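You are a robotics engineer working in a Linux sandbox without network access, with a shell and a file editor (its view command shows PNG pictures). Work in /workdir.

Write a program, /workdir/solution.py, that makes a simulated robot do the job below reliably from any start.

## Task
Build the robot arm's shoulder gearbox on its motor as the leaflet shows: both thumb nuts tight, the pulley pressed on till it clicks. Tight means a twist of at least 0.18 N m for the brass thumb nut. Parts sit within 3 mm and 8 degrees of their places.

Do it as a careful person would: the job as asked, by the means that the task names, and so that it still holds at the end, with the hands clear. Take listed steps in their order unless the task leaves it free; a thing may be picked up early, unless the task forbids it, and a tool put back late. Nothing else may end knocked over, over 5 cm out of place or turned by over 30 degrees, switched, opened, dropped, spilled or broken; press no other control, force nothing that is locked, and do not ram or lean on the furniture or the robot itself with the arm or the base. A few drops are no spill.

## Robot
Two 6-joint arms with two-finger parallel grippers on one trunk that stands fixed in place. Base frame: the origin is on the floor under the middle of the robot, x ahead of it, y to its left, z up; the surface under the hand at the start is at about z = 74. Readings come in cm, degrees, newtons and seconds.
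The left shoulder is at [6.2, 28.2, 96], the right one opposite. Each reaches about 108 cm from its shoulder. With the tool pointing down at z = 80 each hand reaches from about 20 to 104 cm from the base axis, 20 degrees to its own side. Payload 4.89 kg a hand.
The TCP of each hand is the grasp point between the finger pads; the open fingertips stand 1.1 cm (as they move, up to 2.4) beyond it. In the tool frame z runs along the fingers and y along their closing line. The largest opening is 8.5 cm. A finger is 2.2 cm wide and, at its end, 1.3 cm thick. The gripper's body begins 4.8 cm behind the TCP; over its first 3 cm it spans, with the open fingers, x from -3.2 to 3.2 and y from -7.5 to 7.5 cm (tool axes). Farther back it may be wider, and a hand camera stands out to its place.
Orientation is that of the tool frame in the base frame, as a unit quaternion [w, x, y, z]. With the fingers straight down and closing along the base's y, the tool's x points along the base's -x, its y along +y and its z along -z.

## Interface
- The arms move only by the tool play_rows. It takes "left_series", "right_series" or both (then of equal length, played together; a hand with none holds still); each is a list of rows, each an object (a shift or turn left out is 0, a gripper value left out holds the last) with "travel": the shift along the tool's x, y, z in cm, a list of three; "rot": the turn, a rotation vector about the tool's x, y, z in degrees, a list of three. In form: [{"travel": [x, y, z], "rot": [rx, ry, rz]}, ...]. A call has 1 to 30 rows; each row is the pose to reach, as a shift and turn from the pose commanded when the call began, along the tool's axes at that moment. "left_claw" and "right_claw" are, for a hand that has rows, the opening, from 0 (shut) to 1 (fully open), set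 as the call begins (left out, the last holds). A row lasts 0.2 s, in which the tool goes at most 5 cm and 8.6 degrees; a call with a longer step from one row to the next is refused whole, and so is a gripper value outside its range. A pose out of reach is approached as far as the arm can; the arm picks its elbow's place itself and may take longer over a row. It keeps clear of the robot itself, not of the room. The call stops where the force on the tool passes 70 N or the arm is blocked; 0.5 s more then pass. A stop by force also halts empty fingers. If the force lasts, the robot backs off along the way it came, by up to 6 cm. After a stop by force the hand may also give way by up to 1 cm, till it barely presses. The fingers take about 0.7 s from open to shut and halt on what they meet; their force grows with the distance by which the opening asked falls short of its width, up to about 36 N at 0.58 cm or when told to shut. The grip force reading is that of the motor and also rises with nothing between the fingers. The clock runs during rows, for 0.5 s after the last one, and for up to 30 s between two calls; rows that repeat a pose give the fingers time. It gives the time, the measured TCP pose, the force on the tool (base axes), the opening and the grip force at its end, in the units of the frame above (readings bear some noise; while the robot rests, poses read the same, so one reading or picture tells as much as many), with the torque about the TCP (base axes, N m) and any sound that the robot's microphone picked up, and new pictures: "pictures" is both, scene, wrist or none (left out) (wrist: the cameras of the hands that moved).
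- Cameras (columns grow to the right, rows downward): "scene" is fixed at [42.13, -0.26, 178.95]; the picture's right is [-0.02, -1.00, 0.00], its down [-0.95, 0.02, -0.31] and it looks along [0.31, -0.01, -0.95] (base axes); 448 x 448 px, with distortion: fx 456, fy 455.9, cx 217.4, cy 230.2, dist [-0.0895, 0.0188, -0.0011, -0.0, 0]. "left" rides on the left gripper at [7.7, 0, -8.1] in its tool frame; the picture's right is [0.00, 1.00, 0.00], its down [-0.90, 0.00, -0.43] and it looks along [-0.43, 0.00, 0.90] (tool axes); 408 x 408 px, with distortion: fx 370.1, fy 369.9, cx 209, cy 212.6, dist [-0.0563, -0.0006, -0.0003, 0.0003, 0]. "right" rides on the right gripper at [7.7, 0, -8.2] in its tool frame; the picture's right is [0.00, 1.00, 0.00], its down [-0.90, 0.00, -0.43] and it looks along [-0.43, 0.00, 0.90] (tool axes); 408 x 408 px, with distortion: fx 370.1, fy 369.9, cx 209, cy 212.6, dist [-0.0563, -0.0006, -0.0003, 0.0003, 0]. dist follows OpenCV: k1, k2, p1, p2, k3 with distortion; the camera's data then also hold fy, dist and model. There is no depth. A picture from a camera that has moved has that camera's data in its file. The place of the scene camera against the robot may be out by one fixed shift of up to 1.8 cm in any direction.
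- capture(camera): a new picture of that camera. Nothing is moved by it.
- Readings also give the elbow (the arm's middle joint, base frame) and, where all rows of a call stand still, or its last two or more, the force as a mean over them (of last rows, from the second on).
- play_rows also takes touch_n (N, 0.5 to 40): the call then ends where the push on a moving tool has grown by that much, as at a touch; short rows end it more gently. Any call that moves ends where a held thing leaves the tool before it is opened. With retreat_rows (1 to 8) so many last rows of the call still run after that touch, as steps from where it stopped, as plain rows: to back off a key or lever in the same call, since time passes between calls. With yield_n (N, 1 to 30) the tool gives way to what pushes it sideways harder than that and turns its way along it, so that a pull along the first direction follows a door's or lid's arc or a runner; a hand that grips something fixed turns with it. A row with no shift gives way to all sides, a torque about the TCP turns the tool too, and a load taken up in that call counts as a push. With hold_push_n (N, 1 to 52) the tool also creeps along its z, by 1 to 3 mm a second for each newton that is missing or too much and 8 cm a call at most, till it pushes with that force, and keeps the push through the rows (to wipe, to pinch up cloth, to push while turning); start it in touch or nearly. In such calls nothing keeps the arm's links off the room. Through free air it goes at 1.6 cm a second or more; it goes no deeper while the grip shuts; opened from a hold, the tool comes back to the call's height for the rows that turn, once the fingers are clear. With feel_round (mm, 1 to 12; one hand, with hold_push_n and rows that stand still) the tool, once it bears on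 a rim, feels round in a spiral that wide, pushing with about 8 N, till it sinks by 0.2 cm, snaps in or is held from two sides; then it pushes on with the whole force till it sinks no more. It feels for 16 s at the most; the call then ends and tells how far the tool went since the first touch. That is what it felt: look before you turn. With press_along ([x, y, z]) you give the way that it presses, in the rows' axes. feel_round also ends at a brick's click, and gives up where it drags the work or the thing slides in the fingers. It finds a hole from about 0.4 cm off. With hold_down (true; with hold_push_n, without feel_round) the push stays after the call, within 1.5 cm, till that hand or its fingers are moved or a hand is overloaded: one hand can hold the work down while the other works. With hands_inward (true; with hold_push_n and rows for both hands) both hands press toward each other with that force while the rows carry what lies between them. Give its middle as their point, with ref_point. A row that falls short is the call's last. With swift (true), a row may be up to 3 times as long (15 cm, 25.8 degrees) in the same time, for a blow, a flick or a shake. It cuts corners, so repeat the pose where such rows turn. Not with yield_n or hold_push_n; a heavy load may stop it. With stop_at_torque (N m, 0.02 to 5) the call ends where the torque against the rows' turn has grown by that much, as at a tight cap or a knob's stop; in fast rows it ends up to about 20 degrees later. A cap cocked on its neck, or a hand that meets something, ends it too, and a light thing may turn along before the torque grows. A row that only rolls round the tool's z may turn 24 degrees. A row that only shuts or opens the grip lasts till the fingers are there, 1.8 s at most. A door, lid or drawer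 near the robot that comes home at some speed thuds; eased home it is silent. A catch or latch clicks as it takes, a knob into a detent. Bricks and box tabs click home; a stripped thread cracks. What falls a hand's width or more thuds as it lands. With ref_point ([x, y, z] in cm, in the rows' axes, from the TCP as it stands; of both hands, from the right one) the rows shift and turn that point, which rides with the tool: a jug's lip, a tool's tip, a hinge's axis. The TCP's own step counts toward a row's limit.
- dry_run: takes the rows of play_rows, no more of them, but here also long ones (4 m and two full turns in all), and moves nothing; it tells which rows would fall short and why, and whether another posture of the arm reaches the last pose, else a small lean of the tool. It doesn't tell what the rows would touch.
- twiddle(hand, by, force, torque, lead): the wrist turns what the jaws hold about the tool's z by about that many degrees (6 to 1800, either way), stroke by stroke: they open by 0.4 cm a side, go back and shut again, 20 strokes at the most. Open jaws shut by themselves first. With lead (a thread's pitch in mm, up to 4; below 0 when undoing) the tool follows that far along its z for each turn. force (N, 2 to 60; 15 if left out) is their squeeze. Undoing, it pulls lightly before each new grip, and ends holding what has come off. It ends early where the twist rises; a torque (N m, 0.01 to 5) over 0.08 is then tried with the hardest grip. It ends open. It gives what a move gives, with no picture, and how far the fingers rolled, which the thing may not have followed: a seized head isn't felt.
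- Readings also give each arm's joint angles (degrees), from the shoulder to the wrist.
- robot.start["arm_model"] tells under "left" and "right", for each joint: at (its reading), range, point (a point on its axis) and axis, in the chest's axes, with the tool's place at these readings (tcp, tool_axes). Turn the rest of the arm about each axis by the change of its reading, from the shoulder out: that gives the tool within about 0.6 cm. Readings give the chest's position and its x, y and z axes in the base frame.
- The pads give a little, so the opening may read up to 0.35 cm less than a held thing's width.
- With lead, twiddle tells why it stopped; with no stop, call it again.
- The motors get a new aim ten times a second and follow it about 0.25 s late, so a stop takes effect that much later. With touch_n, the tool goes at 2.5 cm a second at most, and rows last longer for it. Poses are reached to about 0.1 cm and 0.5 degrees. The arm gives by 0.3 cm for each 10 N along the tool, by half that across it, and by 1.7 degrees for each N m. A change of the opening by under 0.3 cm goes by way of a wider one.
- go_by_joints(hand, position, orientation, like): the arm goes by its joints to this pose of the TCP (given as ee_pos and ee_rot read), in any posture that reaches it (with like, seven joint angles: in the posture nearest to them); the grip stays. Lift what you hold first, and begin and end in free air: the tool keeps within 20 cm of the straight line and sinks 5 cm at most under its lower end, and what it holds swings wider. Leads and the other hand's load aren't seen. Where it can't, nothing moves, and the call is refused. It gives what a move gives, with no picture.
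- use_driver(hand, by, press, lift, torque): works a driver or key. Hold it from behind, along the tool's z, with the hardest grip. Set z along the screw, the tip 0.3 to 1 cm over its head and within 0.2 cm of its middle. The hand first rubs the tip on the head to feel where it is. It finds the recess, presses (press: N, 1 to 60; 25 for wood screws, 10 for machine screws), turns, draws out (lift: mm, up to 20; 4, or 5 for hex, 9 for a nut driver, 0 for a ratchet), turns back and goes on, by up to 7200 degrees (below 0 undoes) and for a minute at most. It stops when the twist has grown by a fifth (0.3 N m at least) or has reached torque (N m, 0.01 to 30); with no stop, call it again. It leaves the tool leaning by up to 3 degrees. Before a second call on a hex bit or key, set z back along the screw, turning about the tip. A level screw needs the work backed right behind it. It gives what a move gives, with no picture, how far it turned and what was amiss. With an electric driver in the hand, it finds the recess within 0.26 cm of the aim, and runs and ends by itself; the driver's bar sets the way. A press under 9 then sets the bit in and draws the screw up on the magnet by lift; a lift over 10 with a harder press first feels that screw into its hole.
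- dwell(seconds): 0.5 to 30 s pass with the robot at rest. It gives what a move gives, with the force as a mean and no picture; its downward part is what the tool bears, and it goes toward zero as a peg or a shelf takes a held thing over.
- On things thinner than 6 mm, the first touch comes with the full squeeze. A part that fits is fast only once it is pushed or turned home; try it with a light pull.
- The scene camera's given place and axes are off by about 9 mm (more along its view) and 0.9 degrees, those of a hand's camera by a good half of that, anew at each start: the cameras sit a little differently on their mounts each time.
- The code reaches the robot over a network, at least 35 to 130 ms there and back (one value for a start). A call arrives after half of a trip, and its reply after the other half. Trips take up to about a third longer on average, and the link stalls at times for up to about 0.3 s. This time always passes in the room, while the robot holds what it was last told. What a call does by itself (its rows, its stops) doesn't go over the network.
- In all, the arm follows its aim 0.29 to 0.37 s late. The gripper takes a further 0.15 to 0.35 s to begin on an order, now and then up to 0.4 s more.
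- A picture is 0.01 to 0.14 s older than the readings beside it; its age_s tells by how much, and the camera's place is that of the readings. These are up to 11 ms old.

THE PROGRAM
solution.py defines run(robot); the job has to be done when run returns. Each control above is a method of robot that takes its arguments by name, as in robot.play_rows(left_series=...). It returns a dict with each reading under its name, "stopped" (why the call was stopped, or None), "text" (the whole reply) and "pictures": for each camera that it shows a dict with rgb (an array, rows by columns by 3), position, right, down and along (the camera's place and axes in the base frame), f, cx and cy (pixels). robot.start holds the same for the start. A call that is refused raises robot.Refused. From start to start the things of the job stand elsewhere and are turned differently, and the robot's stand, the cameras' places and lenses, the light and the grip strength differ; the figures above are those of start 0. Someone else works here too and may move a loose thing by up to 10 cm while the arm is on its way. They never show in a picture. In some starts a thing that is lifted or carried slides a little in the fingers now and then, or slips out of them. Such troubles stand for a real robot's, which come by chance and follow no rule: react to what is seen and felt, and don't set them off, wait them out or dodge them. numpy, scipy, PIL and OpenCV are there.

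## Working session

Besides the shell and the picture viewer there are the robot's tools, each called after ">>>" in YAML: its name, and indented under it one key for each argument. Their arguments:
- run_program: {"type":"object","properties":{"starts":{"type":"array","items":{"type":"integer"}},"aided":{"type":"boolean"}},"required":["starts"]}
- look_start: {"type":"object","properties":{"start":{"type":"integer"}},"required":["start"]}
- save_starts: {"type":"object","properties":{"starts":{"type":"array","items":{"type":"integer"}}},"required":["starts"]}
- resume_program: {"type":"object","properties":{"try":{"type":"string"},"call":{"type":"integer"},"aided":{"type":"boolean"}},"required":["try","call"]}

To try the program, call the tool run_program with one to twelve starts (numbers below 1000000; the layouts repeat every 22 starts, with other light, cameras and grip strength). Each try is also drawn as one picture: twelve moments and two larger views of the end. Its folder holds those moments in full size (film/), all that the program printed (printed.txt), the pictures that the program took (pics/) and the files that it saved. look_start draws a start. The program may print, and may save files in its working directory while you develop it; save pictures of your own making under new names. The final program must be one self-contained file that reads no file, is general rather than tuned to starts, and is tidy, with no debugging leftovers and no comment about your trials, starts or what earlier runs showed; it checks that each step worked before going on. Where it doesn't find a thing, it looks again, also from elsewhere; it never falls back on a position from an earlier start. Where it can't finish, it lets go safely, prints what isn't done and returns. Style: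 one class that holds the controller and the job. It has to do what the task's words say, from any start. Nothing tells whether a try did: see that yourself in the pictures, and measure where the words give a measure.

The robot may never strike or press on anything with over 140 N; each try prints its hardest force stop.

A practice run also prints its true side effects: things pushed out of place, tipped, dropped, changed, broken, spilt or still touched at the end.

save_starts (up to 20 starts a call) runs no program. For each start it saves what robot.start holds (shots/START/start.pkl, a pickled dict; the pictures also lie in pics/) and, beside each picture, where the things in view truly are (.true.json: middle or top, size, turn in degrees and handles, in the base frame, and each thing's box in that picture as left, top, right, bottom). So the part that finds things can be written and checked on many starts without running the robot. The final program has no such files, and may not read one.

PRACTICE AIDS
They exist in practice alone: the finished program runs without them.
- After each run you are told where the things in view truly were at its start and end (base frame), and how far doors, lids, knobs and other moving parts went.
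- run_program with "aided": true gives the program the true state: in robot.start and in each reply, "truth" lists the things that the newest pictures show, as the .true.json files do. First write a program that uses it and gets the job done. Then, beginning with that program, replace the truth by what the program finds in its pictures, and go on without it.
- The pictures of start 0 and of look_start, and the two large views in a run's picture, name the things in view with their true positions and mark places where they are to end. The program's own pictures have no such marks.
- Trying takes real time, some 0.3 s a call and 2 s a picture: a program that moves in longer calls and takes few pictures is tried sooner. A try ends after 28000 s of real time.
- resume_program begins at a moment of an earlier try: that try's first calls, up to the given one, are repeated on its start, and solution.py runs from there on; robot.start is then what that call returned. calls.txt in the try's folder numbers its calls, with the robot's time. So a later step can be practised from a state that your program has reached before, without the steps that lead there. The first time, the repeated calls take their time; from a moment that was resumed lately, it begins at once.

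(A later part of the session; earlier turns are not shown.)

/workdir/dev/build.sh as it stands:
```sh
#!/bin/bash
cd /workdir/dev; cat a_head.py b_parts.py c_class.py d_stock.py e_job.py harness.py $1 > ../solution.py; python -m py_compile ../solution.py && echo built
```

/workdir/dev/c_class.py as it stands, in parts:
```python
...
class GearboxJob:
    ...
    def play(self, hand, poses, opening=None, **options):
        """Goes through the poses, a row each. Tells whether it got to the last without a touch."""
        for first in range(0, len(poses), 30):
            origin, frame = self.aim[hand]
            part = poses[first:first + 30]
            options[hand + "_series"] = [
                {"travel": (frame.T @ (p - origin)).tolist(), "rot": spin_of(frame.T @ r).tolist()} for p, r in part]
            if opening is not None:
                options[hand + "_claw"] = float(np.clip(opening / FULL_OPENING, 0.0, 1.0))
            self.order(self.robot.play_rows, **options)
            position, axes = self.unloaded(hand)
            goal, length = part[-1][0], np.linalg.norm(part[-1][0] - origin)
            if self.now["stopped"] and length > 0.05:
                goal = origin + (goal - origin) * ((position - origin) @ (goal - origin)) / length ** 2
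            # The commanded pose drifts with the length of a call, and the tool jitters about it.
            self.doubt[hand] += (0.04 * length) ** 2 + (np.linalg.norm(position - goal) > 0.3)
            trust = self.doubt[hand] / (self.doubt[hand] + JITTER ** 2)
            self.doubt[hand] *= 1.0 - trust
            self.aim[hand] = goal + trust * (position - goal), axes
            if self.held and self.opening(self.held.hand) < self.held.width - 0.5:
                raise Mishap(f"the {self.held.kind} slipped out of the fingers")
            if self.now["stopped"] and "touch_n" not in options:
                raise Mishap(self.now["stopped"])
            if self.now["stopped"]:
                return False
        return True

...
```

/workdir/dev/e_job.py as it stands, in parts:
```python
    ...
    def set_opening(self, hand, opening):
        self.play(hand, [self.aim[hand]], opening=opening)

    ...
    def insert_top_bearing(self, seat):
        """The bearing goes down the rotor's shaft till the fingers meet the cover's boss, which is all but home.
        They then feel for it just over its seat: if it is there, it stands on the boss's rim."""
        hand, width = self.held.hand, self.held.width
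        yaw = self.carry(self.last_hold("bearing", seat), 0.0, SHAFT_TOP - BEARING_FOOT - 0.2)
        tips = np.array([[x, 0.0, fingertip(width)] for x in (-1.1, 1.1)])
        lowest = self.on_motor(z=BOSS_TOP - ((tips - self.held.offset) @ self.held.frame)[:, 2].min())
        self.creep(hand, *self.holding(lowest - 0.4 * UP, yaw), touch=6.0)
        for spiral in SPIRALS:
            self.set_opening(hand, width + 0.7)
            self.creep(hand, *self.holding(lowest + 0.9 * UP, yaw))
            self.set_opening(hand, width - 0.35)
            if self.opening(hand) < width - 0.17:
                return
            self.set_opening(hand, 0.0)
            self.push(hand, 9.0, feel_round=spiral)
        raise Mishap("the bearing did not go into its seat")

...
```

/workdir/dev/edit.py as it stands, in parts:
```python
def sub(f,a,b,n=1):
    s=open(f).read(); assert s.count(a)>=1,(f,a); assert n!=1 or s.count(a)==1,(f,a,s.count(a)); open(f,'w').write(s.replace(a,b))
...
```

>>> run_program:
  starts: [321,253,353,1074,240,318,1061,320,241,1013,249,243]
  aided: true

```text
start 321: the program ran to its end; ended at 1105 s after 434 calls; force stops 0; side effects: none; picture: runs/050_start321/film.png
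truly, at the start (base frame, cm): steel bearing middle [92.6, -10.2, 74.6], turned 105.0 degrees; steel bearing middle [66.7, 18.3, 74.6], turned -109.0 degrees; orange lobed disc middle [64.2, -9.1, 74.6], turned -86.0 degrees; steel ring pin middle [69.1, -32.9, 75.7], turned -176.0 degrees; steel ring pin middle [88.3, -31.9, 75.7], turned -89.0 degrees; steel ring pin middle [93.7, -16.5, 75.7], turned 121.0 degrees; steel ring pin middle [83.8, -16.4, 75.7], turned 97.0 degrees; steel ring pin middle [69.3, -18.2, 75.7], turned 139.0 degrees; steel ring pin middle [65.1, -3.9, 75.7], turned 63.0 degrees; steel ring pin middle [85.0, -33.4, 75.7], turned 63.0 degrees; teal output rotor middle [66.7, 24.6, 76.8], turned -117.0 degrees; white gearbox cover middle [82.8, 15.7, 74.8], turned 166.0 degrees; brass thumb nut middle [63.7, 7.0, 74.7], turned 150.0 degrees; brass thumb nut middle [92.6, -4.3, 74.7], turned 167.0 degrees; white timing pulley middle [86.2, -22.2, 74.9], turned 81.0 degrees; shoulder motor middle [81.0, 0.0, 79.3], turned -90.0 degrees
truly, at the end (base frame, cm): steel bearing middle [81.0, 0.0, 84.4], turned 120.0 degrees; steel ring pin middle [69.1, -32.9, 75.7], turned -176.0 degrees; steel ring pin middle [88.3, -31.9, 75.7], turned -89.0 degrees; steel ring pin middle [93.7, -16.5, 75.7], turned 121.0 degrees; steel ring pin middle [83.8, -16.4, 75.7], turned 97.0 degrees; steel ring pin middle [69.3, -18.2, 75.7], turned 139.0 degrees; steel ring pin middle [65.1, -3.9, 75.7], turned 63.0 degrees; steel ring pin middle [85.0, -33.4, 75.7], turned 63.0 degrees; teal output rotor middle [81.0, 0.0, 83.5], turned -150.0 degrees; white gearbox cover middle [81.0, 0.0, 83.7], turned 90.0 degrees; brass thumb nut middle [81.0, -5.8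, 84.1], turned 118.0 degrees; brass thumb nut middle [81.0, 5.8, 84.1], turned 96.0 degrees; white timing pulley middle [86.2, -22.2, 74.9], turned 81.0 degrees

start 253: the program ran to its end; ended at 1010 s after 408 calls; force stops 0; side effects: none; picture: runs/050_start253/film.png
truly, at the start (base frame, cm): steel bearing middle [69.1, -1.3, 74.6], turned 132.0 degrees; steel bearing middle [92.7, 35.6, 74.6], turned -33.0 degrees; orange lobed disc middle [68.0, 25.0, 74.6], turned -165.0 degrees; steel ring pin middle [99.6, -10.0, 75.7], turned 142.0 degrees; steel ring pin middle [69.7, 17.4, 75.7], turned -87.0 degrees; steel ring pin middle [69.7, 6.7, 75.7], turned 8.0 degrees; steel ring pin middle [79.6, -3.4, 75.7], turned 145.0 degrees; steel ring pin middle [95.4, 14.7, 75.7], turned -19.0 degrees; steel ring pin middle [72.0, 13.5, 75.7], turned -101.0 degrees; steel ring pin middle [80.3, -14.1, 75.7], turned 81.0 degrees; teal output rotor middle [69.4, 38.2, 76.8], turned -39.0 degrees; white gearbox cover middle [81.5, 31.9, 74.8], turned 173.0 degrees; brass thumb nut middle [65.2, 3.2, 74.7], turned -90.0 degrees; brass thumb nut middle [88.8, -9.6, 74.7], turned 118.0 degrees; white timing pulley middle [92.3, 1.8, 74.9], turned 133.0 degrees; shoulder motor middle [81.0, 10.0, 79.3], turned -90.0 degrees
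truly, at the end (base frame, cm): steel bearing middle [81.0, 10.0, 84.4], turned 148.0 degrees; steel ring pin middle [99.6, -10.0, 75.7], turned 142.0 degrees; steel ring pin middle [69.7, 17.4, 75.7], turned -87.0 degrees; steel ring pin middle [69.7, 6.7, 75.7], turned 8.0 degrees; steel ring pin middle [79.6, -3.4, 75.7], turned 145.0 degrees; steel ring pin middle [95.4, 14.7, 75.7], turned -19.0 degrees; steel ring pin middle [72.0, 13.5, 75.7], turned -101.0 degrees; steel ring pin middle [80.3, -14.1, 75.7], turned 81.0 degrees; teal output rotor middle [81.0, 10.0, 83.5], turned -91.0 degrees; white gearbox cover middle [81.0, 10.0, 83.7], turned 90.0 degrees; brass thumb nut middle [81.0, 4.2, 84.1], turned -93.0 degrees; brass thumb nut middle [81.0, 15.8, 84.1], turned 106.0 degrees; white timing pulley middle [92.3, 1.8, 74.9], turned 133.0 degrees

start 353: the program ran to its end; ended at 1210 s after 498 calls; force stops 0; side effects: none; picture: runs/050_start353/film.png
truly, at the start (base frame, cm): steel bearing middle [90.7, 24.0, 74.6], turned -66.0 degrees; steel bearing middle [66.4, -6.9, 74.6], turned -164.0 degrees; orange lobed disc middle [95.0, 13.7, 74.6], turned -56.0 degrees; steel ring pin middle [93.0, -15.7, 75.7], turned -38.0 degrees; steel ring pin middle [89.8, -20.8, 75.7], turned 92.0 degrees; steel ring pin middle [78.4, -34.3, 75.7], turned 5.0 degrees; steel ring pin middle [81.2, -12.1, 75.7], turned 175.0 degrees; steel ring pin middle [98.0, 0.1, 75.7], turned -87.0 degrees; steel ring pin middle [85.6, -13.7, 75.7], turned -79.0 degrees; steel ring pin middle [74.1, -31.5, 74.6], turned -2.0 degrees; teal output rotor middle [64.4, 8.5, 76.8], turned 11.0 degrees; white gearbox cover middle [86.3,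 35.8, 74.8], turned -6.0 degrees; brass thumb nut middle [69.4, 1.1, 74.7], turned -44.0 degrees; brass thumb nut middle [98.1, -25.8, 74.7], turned -136.0 degrees; white timing pulley middle [93.5, -9.8, 74.9], turned 111.0 degrees; shoulder motor middle [81.0, 0.0, 79.3], turned -90.0 degrees
truly, at the end (base frame, cm): steel bearing middle [81.0, 0.0, 84.4], turned -142.0 degrees; steel ring pin middle [93.0, -15.7, 75.7], turned -38.0 degrees; steel ring pin middle [89.8, -20.8, 75.7], turned 92.0 degrees; steel ring pin middle [78.4, -34.3, 75.7], turned 5.0 degrees; steel ring pin middle [81.2, -12.1, 75.7], turned 175.0 degrees; steel ring pin middle [98.0, 0.1, 75.7], turned -87.0 degrees; steel ring pin middle [85.6, -13.7, 75.7], turned -79.0 degrees; steel ring pin middle [74.1, -31.5, 74.6], turned -2.0 degrees; teal output rotor middle [81.0, 0.0, 83.5], turned 33.0 degrees; white gearbox cover middle [80.9, 0.0, 83.7], turned -90.0 degrees; brass thumb nut middle [80.9, -5.8, 84.1], turned -83.0 degrees; brass thumb nut middle [81.0, 5.8, 84.1], turned -145.0 degrees; white timing pulley middle [93.5, -9.8, 74.9], turned 111.0 degrees
Trouble: the fingers missed the bearing.
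Trouble: the rotor slid in the fingers.

start 1074: the program ran to its end; ended at 1130 s after 400 calls; force stops 0; side effects: none; picture: runs/050_start1074/film.png
truly, at the start (base frame, cm): steel bearing middle [82.8, -11.0, 74.6], turned 77.0 degrees; steel bearing middle [70.2, 14.5, 74.6], turned -158.0 degrees; orange lobed disc middle [78.7, 15.0, 74.6], turned 25.0 degrees; steel ring pin middle [93.5, -8.9, 75.7], turned -176.0 degrees; steel ring pin middle [68.5, 0.0, 75.7], turned -82.0 degrees; steel ring pin middle [92.6, -16.1, 75.7], turned 6.0 degrees; steel ring pin middle [84.3, -18.7, 75.7], turned 100.0 degrees; steel ring pin middle [65.9, -18.4, 75.7], turned 40.0 degrees; steel ring pin middle [64.0, -12.6, 75.7], turned 41.0 degrees; steel ring pin middle [66.2, 8.6, 75.7], turned -39.0 degrees; teal output rotor middle [64.8, 14.2, 76.8], turned -90.0 degrees; white gearbox cover middle [79.2, 29.5, 74.8], turned -19.0 degrees; brass thumb nut middle [67.1, -5.0, 74.7], turned -60.0 degrees; brass thumb nut middle [67.1, -24.0, 74.7], turned 62.0 degrees; white timing pulley middle [95.1, -25.1, 74.9], turned 158.0 degrees; shoulder motor middle [81.0, 0.0, 79.3], turned -90.0 degrees
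truly, at the end (base frame, cm): steel bearing middle [80.9, 0.1, 84.4], turned 37.0 degrees; steel ring pin middle [93.5, -8.9, 75.7], turned -176.0 degrees; steel ring pin middle [68.5, 0.0, 75.7], turned -82.0 degrees; steel ring pin middle [92.6, -16.1, 75.7], turned 6.0 degrees; steel ring pin middle [84.3, -18.7, 75.7], turned 100.0 degrees; steel ring pin middle [65.9, -18.4, 75.7], turned 40.0 degrees; steel ring pin middle [64.0, -12.6, 75.7], turned 41.0 degrees; steel ring pin middle [66.2, 8.6, 75.7], turned -39.0 degrees; teal output rotor middle [81.0, 0.0, 83.5], turned -84.0 degrees; white gearbox cover middle [81.0, 0.1, 83.7], turned -90.0 degrees; brass thumb nut middle [81.0, -5.8, 84.1], turned -91.0 degrees; brass thumb nut middle [81.0, 5.8, 84.1], turned 69.0 degrees; white timing pulley middle [95.1, -25.1, 74.9], turned 158.0 degrees

start 240: the program ran to its end; ended at 989 s after 406 calls; force stops 0; side effects: none; picture: runs/050_start240/film.png
truly, at the start (base frame, cm): steel bearing middle [86.9, 29.7, 74.6], turned 4.0 degrees; steel bearing middle [81.0, 22.8, 74.6], turned 106.0 degrees; orange lobed disc middle [74.5, 30.5, 74.6], turned 176.0 degrees; steel ring pin middle [70.0, 4.5, 75.7], turned -93.0 degrees; steel ring pin middle [92.4, -1.3, 75.7], turned -119.0 degrees; steel ring pin middle [79.0, -25.1, 75.7], turned 101.0 degrees; steel ring pin middle [96.8, -13.4, 75.7], turned 125.0 degrees; steel ring pin middle [83.4, -12.2, 75.7], turned -108.0 degrees; steel ring pin middle [85.6, -15.4, 75.7], turned 51.0 degrees; steel ring pin middle [70.1, -4.1, 75.7], turned -9.0 degrees; teal output rotor middle [86.8, 23.7, 76.8], turned 164.0 degrees; white gearbox cover middle [88.0, 44.8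, 74.8], turned -105.0 degrees; brass thumb nut middle [71.5, 17.1, 74.7], turned 100.0 degrees; brass thumb nut middle [91.7, -8.8, 74.7], turned -86.0 degrees; white timing pulley middle [94.5, -22.4, 74.9], turned 13.0 degrees
truly, at the end (base frame, cm): steel bearing middle [85.9, 10.0, 84.4], turned 1.0 degrees; steel ring pin middle [70.0, 4.5, 75.7], turned -93.0 degrees; steel ring pin middle [92.4, -1.3, 75.7], turned -119.0 degrees; steel ring pin middle [79.0, -25.1, 75.7], turned 101.0 degrees; steel ring pin middle [96.8, -13.4, 75.7], turned 125.0 degrees; steel ring pin middle [83.4, -12.2, 75.7], turned -108.0 degrees; steel ring pin middle [85.6, -15.4, 75.7], turned 51.0 degrees; steel ring pin middle [70.1, -4.1, 75.7], turned -9.0 degrees; teal output rotor middle [86.0, 10.0, 83.5], turned 150.0 degrees; white gearbox cover middle [86.0, 10.0, 83.7], turned -90.0 degrees; brass thumb nut middle [86.0, 4.2, 84.1], turned 89.0 degrees; brass thumb nut middle [86.0, 15.8, 84.1], turned -106.0 degrees; white timing pulley middle [94.5, -22.4, 74.9], turned 13.0 degrees

start 318: the program ran to its end; ended at 1010 s after 406 calls; force stops 0; side effects: none; picture: runs/050_start318/film.png
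truly, at the start (base frame, cm): steel bearing middle [77.3, -1.7, 74.6], turned -5.0 degrees; steel bearing middle [73.9, 23.8, 74.6], turned 93.0 degrees; orange lobed disc middle [72.7, 15.1, 74.6], turned 48.0 degrees; steel ring pin middle [87.5, -10.1, 75.7], turned 28.0 degrees; steel ring pin middle [69.6, -4.0, 75.7], turned 22.0 degrees; steel ring pin middle [99.7, -16.4, 75.7], turned -94.0 degrees; steel ring pin middle [73.5, 6.0, 75.7], turned 112.0 degrees; steel ring pin middle [73.9, -6.7, 75.7], turned -106.0 degrees; steel ring pin middle [75.7, -26.7, 75.7], turned 160.0 degrees; steel ring pin middle [71.9, -0.2, 75.7], turned 68.0 degrees; teal output rotor middle [83.3, 26.9, 76.8], turned 45.0 degrees; white gearbox cover middle [93.5, 38.5, 74.8], turned 168.0 degrees; brass thumb nut middle [96.6, 12.0, 74.7], turned 169.0 degrees; brass thumb nut middle [69.9, -15.3, 74.7], turned 154.0 degrees; white timing pulley middle [90.4, -29.7, 74.9], turned -62.0 degrees
truly, at the end (base frame, cm): steel bearing middle [86.0, 5.0, 84.4], turned -3.0 degrees; steel ring pin middle [87.5, -10.1, 75.7], turned 28.0 degrees; steel ring pin middle [69.6, -4.0, 75.7], turned 22.0 degrees; steel ring pin middle [99.7, -16.4, 75.7], turned -94.0 degrees; steel ring pin middle [73.5, 6.0, 75.7], turned 112.0 degrees; steel ring pin middle [73.9, -6.7, 75.7], turned -106.0 degrees; steel ring pin middle [75.7, -26.7, 75.7], turned 160.0 degrees; steel ring pin middle [71.9, -0.2, 75.7], turned 68.0 degrees; teal output rotor middle [86.0, 5.0, 83.5], turned 29.0 degrees; white gearbox cover middle [86.0, 5.0, 83.7], turned 90.0 degrees; brass thumb nut middle [86.0, 10.8, 84.1], turned -137.0 degrees; brass thumb nut middle [86.0, -0.8, 84.1], turned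 121.0 degrees; white timing pulley middle [90.4, -29.7, 74.9], turned -62.0 degrees

start 1061: the program ran to its end; ended at 1129 s after 411 calls; force stops 0; side effects: none; picture: runs/050_start1061/film.png
truly, at the start (base frame, cm): steel bearing middle [79.0, -11.5, 74.6], turned -4.0 degrees; steel bearing middle [91.3, -11.0, 74.6], turned -155.0 degrees; orange lobed disc middle [70.7, 31.0, 74.6], turned 28.0 degrees; steel ring pin middle [87.5, -19.9, 75.7], turned 91.0 degrees; steel ring pin middle [71.9, 5.5, 75.7], turned -161.0 degrees; steel ring pin middle [65.3, -4.4, 75.7], turned -68.0 degrees; steel ring pin middle [66.8, -33.2, 75.7], turned -104.0 degrees; steel ring pin middle [68.1, 1.0, 75.7], turned 151.0 degrees; steel ring pin middle [72.8, -4.2, 75.7], turned -139.0 degrees; steel ring pin middle [95.5, -5.1, 75.7], turned 125.0 degrees; teal output rotor middle [79.7, 15.7, 76.8], turned -18.0 degrees; white gearbox cover middle [91.3, 19.2, 74.8], turned -120.0 degrees; brass thumb nut middle [89.4, -28.3, 74.7], turned -157.0 degrees; brass thumb nut middle [70.0, 13.1, 74.7], turned 102.0 degrees; white timing pulley middle [61.8, -11.2, 74.9], turned -20.0 degrees; shoulder motor middle [81.0, 0.0, 79.3], turned -90.0 degrees
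truly, at the end (base frame, cm): steel bearing middle [81.0, 0.0, 84.4], turned -29.0 degrees; steel ring pin middle [87.5, -19.9, 75.7], turned 91.0 degrees; steel ring pin middle [71.9, 5.5, 75.7], turned -161.0 degrees; steel ring pin middle [65.3, -4.4, 75.7], turned -68.0 degrees; steel ring pin middle [66.8, -33.2, 75.7], turned -104.0 degrees; steel ring pin middle [68.1, 1.0, 75.7], turned 151.0 degrees; steel ring pin middle [72.8, -4.2, 75.7], turned -139.0 degrees; steel ring pin middle [95.5, -5.1, 75.7], turned 125.0 degrees; teal output rotor middle [81.0, 0.0, 83.5], turned -32.0 degrees; white gearbox cover middle [81.0, 0.0, 83.7], turned -90.0 degrees; brass thumb nut middle [81.0, 5.8, 84.1], turned -147.0 degrees; brass thumb nut middle [81.0, -5.8, 84.1], turned 51.0 degrees; white timing pulley middle [61.8, -11.2, 74.9], turned -20.0 degrees

start 320: the program ran to its end; ended at 1238 s after 540 calls; force stops 0; side effects: none; picture: runs/050_start320/film.png
truly, at the start (base frame, cm): steel bearing middle [67.1, 19.9, 74.6], turned 163.0 degrees; steel bearing middle [71.9, 20.0, 74.6], turned -148.0 degrees; orange lobed disc middle [77.1, 47.8, 74.6], turned 39.0 degrees; steel ring pin middle [97.4, 3.6, 75.7], turned 96.0 degrees; steel ring pin middle [92.5, 5.6, 75.7], turned 17.0 degrees; steel ring pin middle [72.2, 11.5, 75.7], turned 56.0 degrees; steel ring pin middle [88.3, -3.2, 75.7], turned 167.0 degrees; steel ring pin middle [65.3, -0.3, 75.7], turned 152.0 degrees; steel ring pin middle [68.2, 24.4, 75.7], turned 123.0 degrees; steel ring pin middle [75.4, -16.5, 74.6], turned -169.0 degrees; teal output rotor middle [73.4, 33.2, 76.8], turned -8.0 degrees; white gearbox cover middle [87.8, 41.4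, 74.8], turned -103.0 degrees; brass thumb nut middle [66.8, -13.6, 74.7], turned -8.0 degrees; brass thumb nut middle [82.5, -17.5, 74.7], turned 87.0 degrees; white timing pulley middle [92.4, 19.2, 74.9], turned 18.0 degrees; shoulder motor middle [81.0, 15.0, 79.3], turned -90.0 degrees
truly, at the end (base frame, cm): steel bearing middle [81.0, 15.0, 84.4], turned -149.0 degrees; steel ring pin middle [97.4, 3.6, 75.7], turned 96.0 degrees; steel ring pin middle [92.5, 5.6, 75.7], turned 17.0 degrees; steel ring pin middle [72.2, 11.5, 75.7], turned 56.0 degrees; steel ring pin middle [88.3, -3.2, 75.7], turned 167.0 degrees; steel ring pin middle [65.3, -0.3, 75.7], turned 152.0 degrees; steel ring pin middle [68.2, 24.4, 75.7], turned 123.0 degrees; steel ring pin middle [75.4, -16.5, 74.6], turned -169.0 degrees; teal output rotor middle [81.0, 15.0, 83.5], turned -32.0 degrees; white gearbox cover middle [81.0, 15.0, 83.7], turned -89.0 degrees; brass thumb nut middle [81.0, 9.2, 84.1], turned -5.0 degrees; brass thumb nut middle [81.0, 20.8, 84.1], turned 104.0 degrees; white timing pulley middle [92.4, 19.2, 74.9], turned 18.0 degrees
Trouble: the rotor's drive pins are not where they should be.
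Trouble: the nut slipped out of the fingers.

start 241: the program ran to its end; ended at 1074 s after 431 calls; force stops 0; side effects: none; picture: runs/050_start241/film.png
truly, at the start (base frame, cm): steel bearing middle [91.1, 29.3, 74.6], turned -11.0 degrees; steel bearing middle [66.8, 17.7, 74.6], turned 50.0 degrees; orange lobed disc middle [78.1, 15.1, 74.6], turned -142.0 degrees; steel ring pin middle [95.0, -37.2, 75.7], turned 87.0 degrees; steel ring pin middle [87.7, -27.5, 75.7], turned 92.0 degrees; steel ring pin middle [81.2, -28.5, 75.7], turned -167.0 degrees; steel ring pin middle [68.3, -33.5, 75.7], turned -27.0 degrees; steel ring pin middle [91.2, -18.1, 75.7], turned 26.0 degrees; steel ring pin middle [70.8, -8.0, 75.7], turned 85.0 degrees; steel ring pin middle [80.9, -18.3, 75.7], turned -21.0 degrees; teal output rotor middle [96.5, 2.7, 76.8], turned -119.0 degrees; white gearbox cover middle [92.9, 14.6, 74.8], turned -88.0 degrees; brass thumb nut middle [94.6, -4.8, 74.7], turned 156.0 degrees; brass thumb nut middle [86.0, -17.8, 74.7], turned 157.0 degrees; white timing pulley middle [68.0, -13.0, 74.9], turned -170.0 degrees; shoulder motor middle [81.0, -5.0, 79.3], turned -90.0 degrees
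truly, at the end (base frame, cm): steel bearing middle [81.0, -5.0, 84.4], turned -38.0 degrees; steel ring pin middle [95.0, -37.2, 75.7], turned 87.0 degrees; steel ring pin middle [87.7, -27.5, 75.7], turned 92.0 degrees; steel ring pin middle [81.2, -28.5, 75.7], turned -167.0 degrees; steel ring pin middle [68.3, -33.5, 75.7], turned -27.0 degrees; steel ring pin middle [91.2, -18.1, 75.7], turned 26.0 degrees; steel ring pin middle [70.8, -8.0, 75.7], turned 85.0 degrees; steel ring pin middle [80.9, -18.3, 75.7], turned -21.0 degrees; teal output rotor middle [81.0, -5.0, 83.5], turned -153.0 degrees; white gearbox cover middle [81.0, -5.0, 83.7], turned -90.0 degrees; brass thumb nut middle [81.0, 0.8, 84.1], turned 55.0 degrees; brass thumb nut middle [81.0, -10.8, 84.1], turned 140.0 degrees; white timing pulley middle [68.0, -13.0, 74.9], turned -170.0 degrees

start 1013: the program ran to its end; ended at 1375 s after 556 calls; force stops 0; side effects: none; picture: runs/050_start1013/film.png
truly, at the start (base frame, cm): steel bearing middle [90.7, 24.0, 74.6], turned -66.0 degrees; steel bearing middle [66.4, -6.9, 74.6], turned -164.0 degrees; orange lobed disc middle [95.0, 13.7, 74.6], turned -56.0 degrees; steel ring pin middle [93.0, -15.7, 75.7], turned -38.0 degrees; steel ring pin middle [89.8, -20.8, 75.7], turned 92.0 degrees; steel ring pin middle [78.4, -34.3, 75.7], turned 5.0 degrees; steel ring pin middle [81.2, -12.1, 75.7], turned 175.0 degrees; steel ring pin middle [98.0, 0.1, 75.7], turned -87.0 degrees; steel ring pin middle [85.6, -13.7, 75.7], turned -79.0 degrees; steel ring pin middle [74.1, -31.5, 74.6], turned -2.0 degrees; teal output rotor middle [64.4, 8.5, 76.8], turned 11.0 degrees; white gearbox cover middle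 [86.3, 35.8, 74.8], turned -6.0 degrees; brass thumb nut middle [69.4, 1.1, 74.7], turned -44.0 degrees; brass thumb nut middle [98.1, -25.8, 74.7], turned -136.0 degrees; white timing pulley middle [93.5, -9.8, 74.9], turned 111.0 degrees; shoulder motor middle [81.0, 0.0, 79.3], turned -90.0 degrees
truly, at the end (base frame, cm): steel bearing middle [81.0, 0.0, 84.4], turned -92.0 degrees; steel ring pin middle [93.0, -15.7, 75.7], turned -38.0 degrees; steel ring pin middle [89.8, -20.8, 75.7], turned 92.0 degrees; steel ring pin middle [78.4, -34.3, 75.7], turned 5.0 degrees; steel ring pin middle [81.2, -12.1, 75.7], turned 175.0 degrees; steel ring pin middle [98.0, 0.1, 75.7], turned -87.0 degrees; steel ring pin middle [85.6, -13.7, 75.7], turned -79.0 degrees; steel ring pin middle [74.1, -31.5, 74.6], turned -2.0 degrees; teal output rotor middle [81.0, 0.0, 83.5], turned 31.0 degrees; white gearbox cover middle [81.0, 0.0, 83.7], turned -90.0 degrees; brass thumb nut middle [81.0, -5.8, 84.1], turned -84.0 degrees; brass thumb nut middle [81.0, 5.8, 84.1], turned -8.0 degrees; white timing pulley middle [93.5, -9.8, 74.9], turned 111.0 degrees
Trouble: the nut slipped out of the fingers.

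start 249: the program ran to its end; ended at 1070 s after 449 calls; force stops 0; side effects: none; picture: runs/050_start249/film.png
truly, at the start (base frame, cm): steel bearing middle [72.4, 19.6, 74.6], turned 160.0 degrees; steel bearing middle [74.2, 29.6, 74.6], turned -142.0 degrees; orange lobed disc middle [81.5, 39.0, 74.6], turned -14.0 degrees; steel ring pin middle [86.5, -10.8, 75.7], turned -62.0 degrees; steel ring pin middle [72.3, -17.3, 75.7], turned -48.0 degrees; steel ring pin middle [78.5, 22.2, 75.7], turned 13.0 degrees; steel ring pin middle [68.9, -10.3, 75.7], turned -156.0 degrees; steel ring pin middle [85.4, -3.9, 75.7], turned 77.0 degrees; steel ring pin middle [86.6, 25.0, 75.7], turned 21.0 degrees; steel ring pin middle [82.2, 25.8, 75.7], turned -175.0 degrees; teal output rotor middle [70.9, 9.3, 76.8], turned -93.0 degrees; white gearbox cover middle [106.7, 37.1, 74.8], turned -9.0 degrees; brass thumb nut middle [72.6, 2.0, 74.7], turned 82.0 degrees; brass thumb nut middle [99.7, 5.4, 74.7], turned 114.0 degrees; white timing pulley middle [100.2, -7.8, 74.9], turned 168.0 degrees; shoulder motor middle [86.0, 10.0, 79.3], turned -90.0 degrees
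truly, at the end (base frame, cm): steel bearing middle [86.0, 10.0, 84.4], turned 150.0 degrees; steel ring pin middle [86.5, -10.8, 75.7], turned -62.0 degrees; steel ring pin middle [72.3, -17.3, 75.7], turned -48.0 degrees; steel ring pin middle [78.5, 22.2, 75.7], turned 13.0 degrees; steel ring pin middle [68.9, -10.3, 75.7], turned -156.0 degrees; steel ring pin middle [85.4, -3.9, 75.7], turned 77.0 degrees; steel ring pin middle [86.6, 25.0, 75.7], turned 21.0 degrees; steel ring pin middle [82.2, 25.8, 75.7], turned -175.0 degrees; teal output rotor middle [86.0, 10.0, 83.5], turned -89.0 degrees; white gearbox cover middle [86.0, 10.0, 83.7], turned -90.0 degrees; brass thumb nut middle [86.0, 4.2, 84.1], turned 75.0 degrees; brass thumb nut middle [86.0, 15.8, 84.1], turned 159.0 degrees; white timing pulley middle [100.2, -7.8, 74.9], turned 168.0 degrees

start 243: the program ran to its end; ended at 1072 s after 427 calls; force stops 0; side effects: none; picture: runs/050_start243/film.png
truly, at the start (base frame, cm): steel bearing middle [90.7, 24.0, 74.6], turned -66.0 degrees; steel bearing middle [66.4, -6.9, 74.6], turned -164.0 degrees; orange lobed disc middle [95.0, 13.7, 74.6], turned -56.0 degrees; steel ring pin middle [93.0, -15.7, 75.7], turned -38.0 degrees; steel ring pin middle [89.8, -20.8, 75.7], turned 92.0 degrees; steel ring pin middle [78.4, -34.3, 75.7], turned 5.0 degrees; steel ring pin middle [81.2, -12.1, 75.7], turned 175.0 degrees; steel ring pin middle [98.0, 0.1, 75.7], turned -87.0 degrees; steel ring pin middle [85.6, -13.7, 75.7], turned -79.0 degrees; steel ring pin middle [74.1, -31.5, 74.6], turned -2.0 degrees; teal output rotor middle [64.4, 8.5, 76.8], turned 11.0 degrees; white gearbox cover middle [86.3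, 35.8, 74.8], turned -6.0 degrees; brass thumb nut middle [69.4, 1.1, 74.7], turned -44.0 degrees; brass thumb nut middle [98.1, -25.8, 74.7], turned -136.0 degrees; white timing pulley middle [93.5, -9.8, 74.9], turned 111.0 degrees
truly, at the end (base frame, cm): steel bearing middle [81.0, 0.0, 84.4], turned -90.0 degrees; steel ring pin middle [93.0, -15.7, 75.7], turned -38.0 degrees; steel ring pin middle [89.8, -20.8, 75.7], turned 92.0 degrees; steel ring pin middle [78.4, -34.3, 75.7], turned 5.0 degrees; steel ring pin middle [81.2, -12.1, 75.7], turned 175.0 degrees; steel ring pin middle [98.0, 0.1, 75.7], turned -87.0 degrees; steel ring pin middle [85.6, -13.7, 75.7], turned -79.0 degrees; steel ring pin middle [74.1, -31.5, 74.6], turned -2.0 degrees; teal output rotor middle [81.0, 0.0, 83.5], turned 32.0 degrees; white gearbox cover middle [81.0, 0.0, 83.7], turned -90.0 degrees; brass thumb nut middle [81.0, -5.8, 84.1], turned -89.0 degrees; brass thumb nut middle [81.0, 5.8, 84.1], turned -131.0 degrees; white timing pulley middle [93.5, -9.8, 74.9], turned 111.0 degrees
```

```bash
cd /workdir/dev; python - <<'E'
import glob,re
for d in sorted(glob.glob('../runs/050_start*')):
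    t=open(d+'/out.txt').read(); s=t[t.index('FITTED nut 6'):]
    print('==',d,re.findall(r'gripped \d+ \S+ \[.*?\] (\S+)',s))
    for part in s.split('TRIAL'):
        w=re.findall(r"claw': 0\.1[6-9]\d*\} pos=\[.*?\] F=\[(.*?)\] w=(\S+)",part)
        f=re.findall(r"feel_round': (\S+)\}.*?first touch: (\[.*?\])",part)
        print('  ',re.sub(r'\s+',' ',part.split('\n')[0])[:24],[x[1] for x in w],f,re.findall(r'RESULT \d (\w+)',part),re.findall(r"'bearing', (\[\S+ \S+ 8[45]\.\d\])",part),re.findall(r"'motor', (\[.*?\])",part)[-1:],re.findall('Trouble.*',part))
E
sed -n '/FITTED nut 6/,/TRIAL 1/p' ../runs/050_start321/out.txt | cut -c1-180
```

```text
== ../runs/050_start1013 ['23.0']
   FITTED nut 6 1195.0 ['1.69'] [] [] ['[81.0, 0.0, 84.4]'] ['[81.0, 0.0, 79.3]'] []
    0 [-0.02 -0.12 0. ] ['1.57'] [] ['True'] ['[81.0, 0.0, 84.4]'] ['[81.0, 0.0, 79.3]'] []
    1 [ 0.1 -0.13 0. ] ['1.69'] [] ['True'] ['[81.0, 0.0, 84.4]'] ['[81.0, 0.0, 79.3]'] []
    2 [0.12 0.16 0. ] ['1.55'] [] ['True'] ['[81.0, 0.0, 84.4]'] ['[81.0, 0.0, 79.3]'] []
    3 [ 0.13 -0.21 0. ] ['1.67'] [] ['True'] ['[81.0, 0.0, 84.4]'] ['[81.0, 0.0, 79.3]'] []
== ../runs/050_start1061 ['22.8']
   FITTED nut 6 955.3 ['1.62'] [] [] ['[81.0, 0.0, 84.4]'] ['[81.0, 0.0, 79.3]'] []
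    0 [0.08 0.09 0. ] ['1.69'] [] ['True'] ['[81.0, 0.0, 84.4]'] ['[81.0, 0.0, 79.3]'] []
    1 [-0.03 0.16 0. ] ['1.66'] [] ['True'] ['[81.0, 0.0, 84.4]'] ['[81.0, 0.0, 79.3]'] []
    2 [0.14 0.14 0. ] ['1.57'] [] ['True'] ['[81.0, 0.0, 84.4]'] ['[81.0, 0.0, 79.3]'] []
    3 [-0.22 0.11 0. ] ['1.56'] [] ['True'] ['[81.0, 0.0, 84.4]'] ['[81.0, 0.0, 79.3]'] []
== ../runs/050_start1074 ['20.0']
   FITTED nut 6 928.4 ['1.61'] [] [] ['[81.0, 0.0, 84.4]'] ['[81.0, 0.0, 79.3]'] []
    0 [0.1 0.06 0. ] ['1.57'] [] ['True'] ['[81.0, 0.0, 84.4]'] ['[81.0, 0.0, 79.3]'] []
    1 [ 0.11 -0.11 0. ] ['1.57'] [] ['True'] ['[81.0, 0.0, 84.4]'] ['[81.0, 0.0, 79.3]'] []
    2 [ 0.06 -0.19 0. ] ['1.95', '1.56'] [('2.0', '[0.01, 0.31, -0.85]')] ['True'] ['[81.0, 0.0, 84.4]'] ['[81.0, 0.0, 79.3]'] []
    3 [0.21 0.13 0. ] ['1.56'] [] ['True'] ['[80.9, 0.1, 84.4]'] ['[81.0, 0.0, 79.3]'] []
== ../runs/050_start240 ['21.5']
   FITTED nut 6 828.6 ['1.72'] [] [] ['[86.0, 10.0, 84.4]'] ['[86.0, 10.0, 79.3]'] []
    0 [-0.1 -0.07 0. ] ['1.66'] [] ['True'] ['[86.0, 10.0, 84.4]'] ['[86.0, 10.0, 79.3]'] []
    1 [-0.16 -0.03 0. ] ['1.55'] [] ['True'] ['[85.9, 10.0, 84.4]'] ['[86.0, 10.0, 79.3]'] []
    2 [ 0.14 -0.14 0. ] ['1.67'] [] ['True'] ['[86.0, 10.0, 84.4]'] ['[86.0, 10.0, 79.3]'] []
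    3 [ 0.23 -0.1 0. ] ['1.56'] [] ['True'] ['[85.9, 10.0, 84.4]'] ['[86.0, 10.0, 79.3]'] []
== ../runs/050_start241 ['23.1']
   FITTED nut 6 909.0 ['1.66'] [] [] ['[81.0, -5.0, 84.4]'] ['[81.0, -5.0, 79.3]'] []
    0 [ 0.1 -0.06 0. ] ['1.56'] [] ['True'] ['[81.0, -5.0, 84.4]'] ['[81.0, -5.0, 79.3]'] []
    1 [-0.15 -0.06 0. ] ['1.57'] [] ['True'] ['[81.0, -5.0, 84.4]'] ['[81.0, -5.0, 79.3]'] []
    2 [ 0.2 -0.03 0. ] ['1.54'] [] ['True'] ['[81.0, -5.0, 84.4]'] ['[81.0, -5.0, 79.3]'] []
    3 [ 0.17 -0.18 0. ] ['1.54'] [] ['True'] ['[81.0, -5.0, 84.4]'] ['[81.0, -5.0, 79.3]'] []
== ../runs/050_start243 ['40.7']
   FITTED nut 6 883.5 ['1.55'] [] [] ['[81.0, 0.0, 84.4]'] ['[81.0, 0.0, 79.3]'] []
    0 [-0.03 -0.12 0. ] ['1.63'] [] ['True'] ['[81.0, 0.0, 84.4]'] ['[81.0, 0.0, 79.3]'] []
    1 [-0.1 0.13 0. ] ['1.63'] [] ['True'] ['[81.0, 0.0, 84.4]'] ['[81.0, 0.0, 79.3]'] []
    2 [0.04 0.2 0. ] ['1.68'] [] ['True'] ['[81.0, 0.0, 84.4]'] ['[81.0, 0.0, 79.3]'] []
    3 [-0.25 -0.04 0. ] ['1.64'] [] ['True'] ['[81.0, 0.0, 84.4]'] ['[81.0, 0.0, 79.3]'] []
== ../runs/050_start249 ['23.4']
   FITTED nut 6 902.9 ['1.7'] [] [] ['[86.0, 10.0, 84.4]'] ['[86.0, 10.0, 79.3]'] []
    0 [-0.12 -0.01 0. ] ['1.56'] [] ['True'] ['[86.0, 10.0, 84.4]'] ['[86.0, 10.0, 79.3]'] []
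    1 [ 0.02 -0.16 0. ] ['1.58'] [] ['True'] ['[86.0, 10.0, 84.4]'] ['[86.0, 10.0, 79.3]'] []
    2 [-0.11 -0.17 0. ] ['1.56'] [] ['True'] ['[86.0, 10.0, 84.4]'] ['[86.0, 10.0, 79.3]'] []
    3 [ 0.11 -0.22 0. ] ['1.59'] [] ['True'] ['[86.0, 10.0, 84.4]'] ['[86.0, 10.0, 79.3]'] []
== ../runs/050_start253 ['21.7']
   FITTED nut 6 835.4 ['1.62'] [] [] ['[81.0, 10.0, 84.4]'] ['[81.0, 10.0, 79.3]'] []
    0 [-0.11 0.04 0. ] ['1.7'] [] ['True'] ['[81.0, 10.0, 84.4]'] ['[81.0, 10.0, 79.3]'] []
    1 [ 0.13 -0.09 0. ] ['1.61'] [] ['True'] ['[81.0, 10.0, 84.4]'] ['[81.0, 10.0, 79.3]'] []
    2 [0.03 0.2 0. ] ['1.6'] [] ['True'] ['[81.0, 10.0, 84.4]'] ['[81.0, 10.0, 79.3]'] []
    3 [-0.25 0.04 0. ] ['1.69'] [] ['True'] ['[81.0, 10.0, 84.4]'] ['[81.0, 10.0, 79.3]'] []
== ../runs/050_start318 ['23.0']
   FITTED nut 6 841.7 ['1.7'] [] [] ['[86.0, 5.0, 84.4]'] ['[86.0, 5.0, 79.3]'] []
    0 [-0.09 0.08 0. ] ['1.56'] [] ['True'] ['[86.0, 5.0, 84.4]'] ['[86.0, 5.0, 79.3]'] []
    1 [-0.04 -0.16 0. ] ['1.57'] [] ['True'] ['[86.0, 5.0, 84.4]'] ['[86.0, 5.0, 79.3]'] []
    2 [ 0.05 -0.19 0. ] ['1.58'] [] ['True'] ['[86.0, 5.0, 84.4]'] ['[86.0, 5.0, 79.3]'] []
    3 [0.05 0.25 0. ] ['1.57'] [] ['True'] ['[86.0, 5.0, 84.4]'] ['[86.0, 5.0, 79.3]'] []
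== ../runs/050_start320 ['45.0']
   FITTED nut 6 1072.9 ['1.56'] [] [] ['[81.0, 15.0, 84.4]'] ['[81.0, 15.0, 79.3]'] []
    0 [0.02 0.12 0. ] ['1.55'] [] ['True'] ['[81.0, 15.0, 84.4]'] ['[81.0, 15.0, 79.3]'] []
    1 [-0.14 0.08 0. ] ['1.52'] [] ['True'] ['[81.0, 15.0, 84.4]'] ['[81.0, 15.0, 79.3]'] []
    2 [0.19 0.07 0. ] ['1.5'] [] ['True'] ['[81.0, 15.0, 84.4]'] ['[81.0, 15.0, 79.3]'] []
    3 [ 0.11 -0.23 0. ] ['1.65'] [] ['True'] ['[81.0, 15.0, 84.4]'] ['[81.0, 15.0, 79.3]'] []
== ../runs/050_start321 ['23.9', '24.2']
   FITTED nut 6 901.9 ['1.6'] [] [] ['[81.0, 0.0, 84.4]'] ['[81.0, 0.0, 79.3]'] []
    0 [-0.11 -0.06 0. ] ['1.69'] [] ['True'] ['[81.0, 0.0, 84.4]'] ['[81.0, 0.0, 79.3]'] []
    1 [0.12 0.1 0. ] ['1.58'] [] ['True'] ['[81.0, 0.0, 84.4]'] ['[81.0, 0.0, 79.3]'] []
    2 [0.2 0.04 0. ] ['1.56'] [] ['True'] ['[81.0, 0.0, 84.4]'] ['[81.0, 0.0, 79.3]'] []
    3 [ 0.1 -0.23 0. ] ['1.68'] [] ['True'] ['[81.0, 0.0, 84.4]'] ['[81.0, 0.0, 79.3]'] []
== ../runs/050_start353 ['18.9']
   FITTED nut 6 1024.5 ['2.0', '1.7'] [('2.0', '[-0.02, 0.01, -0.25]')] [] ['[80.9, 0.0, 84.4]'] ['[81.0, 0.0, 79.3]'] []
    0 [-0.07 -0.1 0. ] ['1.68'] [] ['True'] ['[80.9, 0.0, 84.4]'] ['[81.0, 0.0, 79.3]'] []
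    1 [-0. -0.16 0. ] ['1.57'] [] ['True'] ['[80.9, 0.0, 84.4]'] ['[81.0, 0.0, 79.3]'] []
    2 [-0.18 -0.09 0. ] ['1.55'] [] ['True'] ['[80.9, 0.0, 84.4]'] ['[81.0, 0.0, 79.3]'] []
    3 [0.25 0.03 0. ] ['1.55'] [] ['True'] ['[81.0, 0.0, 84.4]'] ['[81.0, 0.0, 79.3]'] []
FITTED nut 6 901.9
locate 292 bearing [ 92.54 -10.2   74.01] [0.07 0.01 0.  ] 0.0 0.98 1.0
pick 292 913.1 bearing [ 92.61 -10.19  74.01] right 1 [ 10. -10.   0.] 1.77
gripped 301 1.99 [ 0.4  -0.    3.07] 23.9
put_aside 301 bearing [ 92.51 -10.26  75.92]
   #305 t=933.0 play_rows r {'touch_n': 3.0} pos=[91.31, -10.53, 77.1] F=[0.4, 0.3, -0.3] w=1.99 | stopped in row 3 (right hand): TOUCH
release 305 bearing [ 91.44 -10.51  74.01]
put down 307 [('bearing', [91.4, -10.5, 0.0], 0.0)]
locate 311 bearing [ 91.44 -10.51  74.01] [0. 0. 0.] -0.0 0.99 0.97
pick 311 941.1 bearing [ 91.45 -10.51  74.01] right 0 [10.  0.  0.] 1.58
in hand 318 bearing [ 91.47 -10.62  74.01] [0.01 0.03 0.  ] 0.0 0.45 0.67
gripped 319 1.96 [0.   0.   2.92] 24.2
   #320 t=958.0 play_rows r {} pos=[80.96, 0.1, 91.26] F=[-0.2, -0.2, 0.2] w=1.96 | 
   #321 t=958.9 play_rows r {} pos=[80.97, 0.09, 91.26] F=[-0.1, -1.0, -0.2] w=1.96 | 
in hand 321 bearing [80.96  0.08 88.34] [0.01 0.03 0.  ] 0.0 0.7 0.61
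   #322 t=960.6 play_rows r {'touch_n': 5.0} pos=[81.0, -0.05, 90.78] F=[-0.1, 1.0, -0.5] w=1.96 | 
   #323 t=961.9 play_rows r {'touch_n': 5.0} pos=[81.08, 0.04, 90.2] F=[-0.2, -0.3, -0.1] w=1.96 | 
   #324 t=963.2 play_rows r {'touch_n': 5.0} pos=[81.01, 0.1, 89.61] F=[0.1, -0.7, 0.2] w=1.96 | 
   #325 t=964.5 play_rows r {'touch_n': 6.0} pos=[81.02, -0.03, 89.16] F=[-0.5, 0.0, -1.3] w=1.96 | 
   #326 t=965.8 play_rows r {'touch_n': 6.0} pos=[81.0, -0.02, 88.6] F=[-0.6, 0.6, 0.0] w=1.96 | 
   #327 t=967.1 play_rows r {'touch_n': 6.0} pos=[80.93, 0.04, 88.08] F=[0.2, -0.4, 0.4] w=1.96 | 
   #328 t=968.5 play_rows r {'touch_n': 6.0} pos=[80.99, 0.09, 87.46] F=[-0.5, 0.8, -0.4] w=1.96 | 
   #329 t=969.8 play_rows r {'touch_n': 6.0} pos=[80.96, 0.02, 86.88] F=[-0.1, 0.2, -0.3] w=1.96 | 
   #330 t=971.1 play_rows r {'touch_n': 6.0} pos=[80.96, 0.03, 86.87] F=[0.0, -0.6, 0.4] w=1.96 | stopped in row 3 (right hand): TOUCH
   #331 t=972.9 play_rows r {'right_claw': 0.3129411764705883} pos=[81.03, 0.08, 86.88] F=[-0.5, 0.3, 0.0] w=2.69 | 
   #332 t=974.2 play_rows r {'touch_n': 5.0} pos=[81.06, -0.02, 87.32] F=[-0.1, -0.3, -0.5] w=2.69 | 
   #333 t=975.5 play_rows r {'touch_n': 5.0} pos=[81.05, -0.01, 87.67] F=[-0.1, -0.1, 1.5] w=2.69 | 
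   #334 t=976.9 play_rows r {'right_claw': 0.18941176470588234} pos=[81.05, -0.02, 87.68] F=[0.2, -0.6, -0.3] w=1.6 | 
release 334 bearing [81.04 -0.03 84.76]
inspect 339 bearing [80.99  0.01 83.76] [-0.04 -0.    0.  ] 0.0 0.63 0.56
   truth [('bearing', [81.0, 0.0, 84.4]), ('bearing', [81.0, -0.3, 81.0]), ('rotor', [81.0, 0.0, 83.5]), ('cover', [81.0, 0.0, 83.7]), ('motor', [81.0, 0.0, 79.3])]
FITTED bearing 7 982.9
regripped 1.97
TRIAL 0 [-0.11 -0.06  0.  ]
   #351 t=998.4 play_rows r {'touch_n': 5.0} pos=[80.86, -0.08, 88.03] F=[1.9, 1.0, 0.5] w=1.97 | 
   #352 t=999.7 play_rows r {'touch_n': 6.0} pos=[80.91, -0.03, 87.71] F=[-0.6, 0.1, 3.8] w=1.97 | 
   #353 t=1001.0 play_rows r {'touch_n': 6.0} pos=[80.95, -0.02, 87.68] F=[2.7, 2.2, 1.2] w=1.97 | stopped in row 3 (right hand): TOUCH
   #354 t=1002.4 play_rows r {'right_claw': 0.3141176470588235} pos=[80.89, -0.11, 87.68] F=[-0.1, 0.0, 0.5] w=2.68 | 
   #355 t=1003.3 play_rows r {'touch_n': 5.0} pos=[80.89, -0.11, 87.68] F=[0.9, -0.3, 0.2] w=2.68 | 
   #356 t=1004.6 play_rows r {'right_claw': 0.19058823529411767} pos=[80.88, -0.1, 87.76] F=[0.0, 0.8, -0.5] w=1.69 | 
release 356 bearing [80.89 -0.11 84.54]
inspect 361 bearing [80.99  0.01 83.76] [-0.04 -0.01  0.  ] 0.0 0.6 0.61
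   truth [('bearing', [81.0, 0.0, 84.4]), ('bearing', [81.0, -0.3, 81.0]), ('rotor', [81.0, 0.0, 83.5]), ('cover', [81.0, 0.0, 83.7]), ('motor', [81.0, 0.0, 79.3])]
RESULT 0 True
regripped 1.96
TRIAL 1 [0.12 0.1  0.  ]
```

```bash
cd /workdir/dev; python - <<'E'
from edit import *
sub('c_class.py','self.held.width - 0.5:','self.held.width - 0.65:')
sub('e_job.py','self.set_opening(hand, width - 0.35)','self.set_opening(hand, width - 0.4)')
E
mkdir -p good5; cp a_head.py b_parts.py c_class.py d_stock.py e_job.py good5/; cat a_head.py b_parts.py c_class.py d_stock.py e_job.py > good5/solution.py; awk 'length>120' good5/solution.py; ./build.sh x9.py; du -sh /workdir/runs; df -h /workdir | tail -1
```

```text
built
6.3G	/workdir/runs
/dev/vda        252G  8.4G   73G  11% /
```

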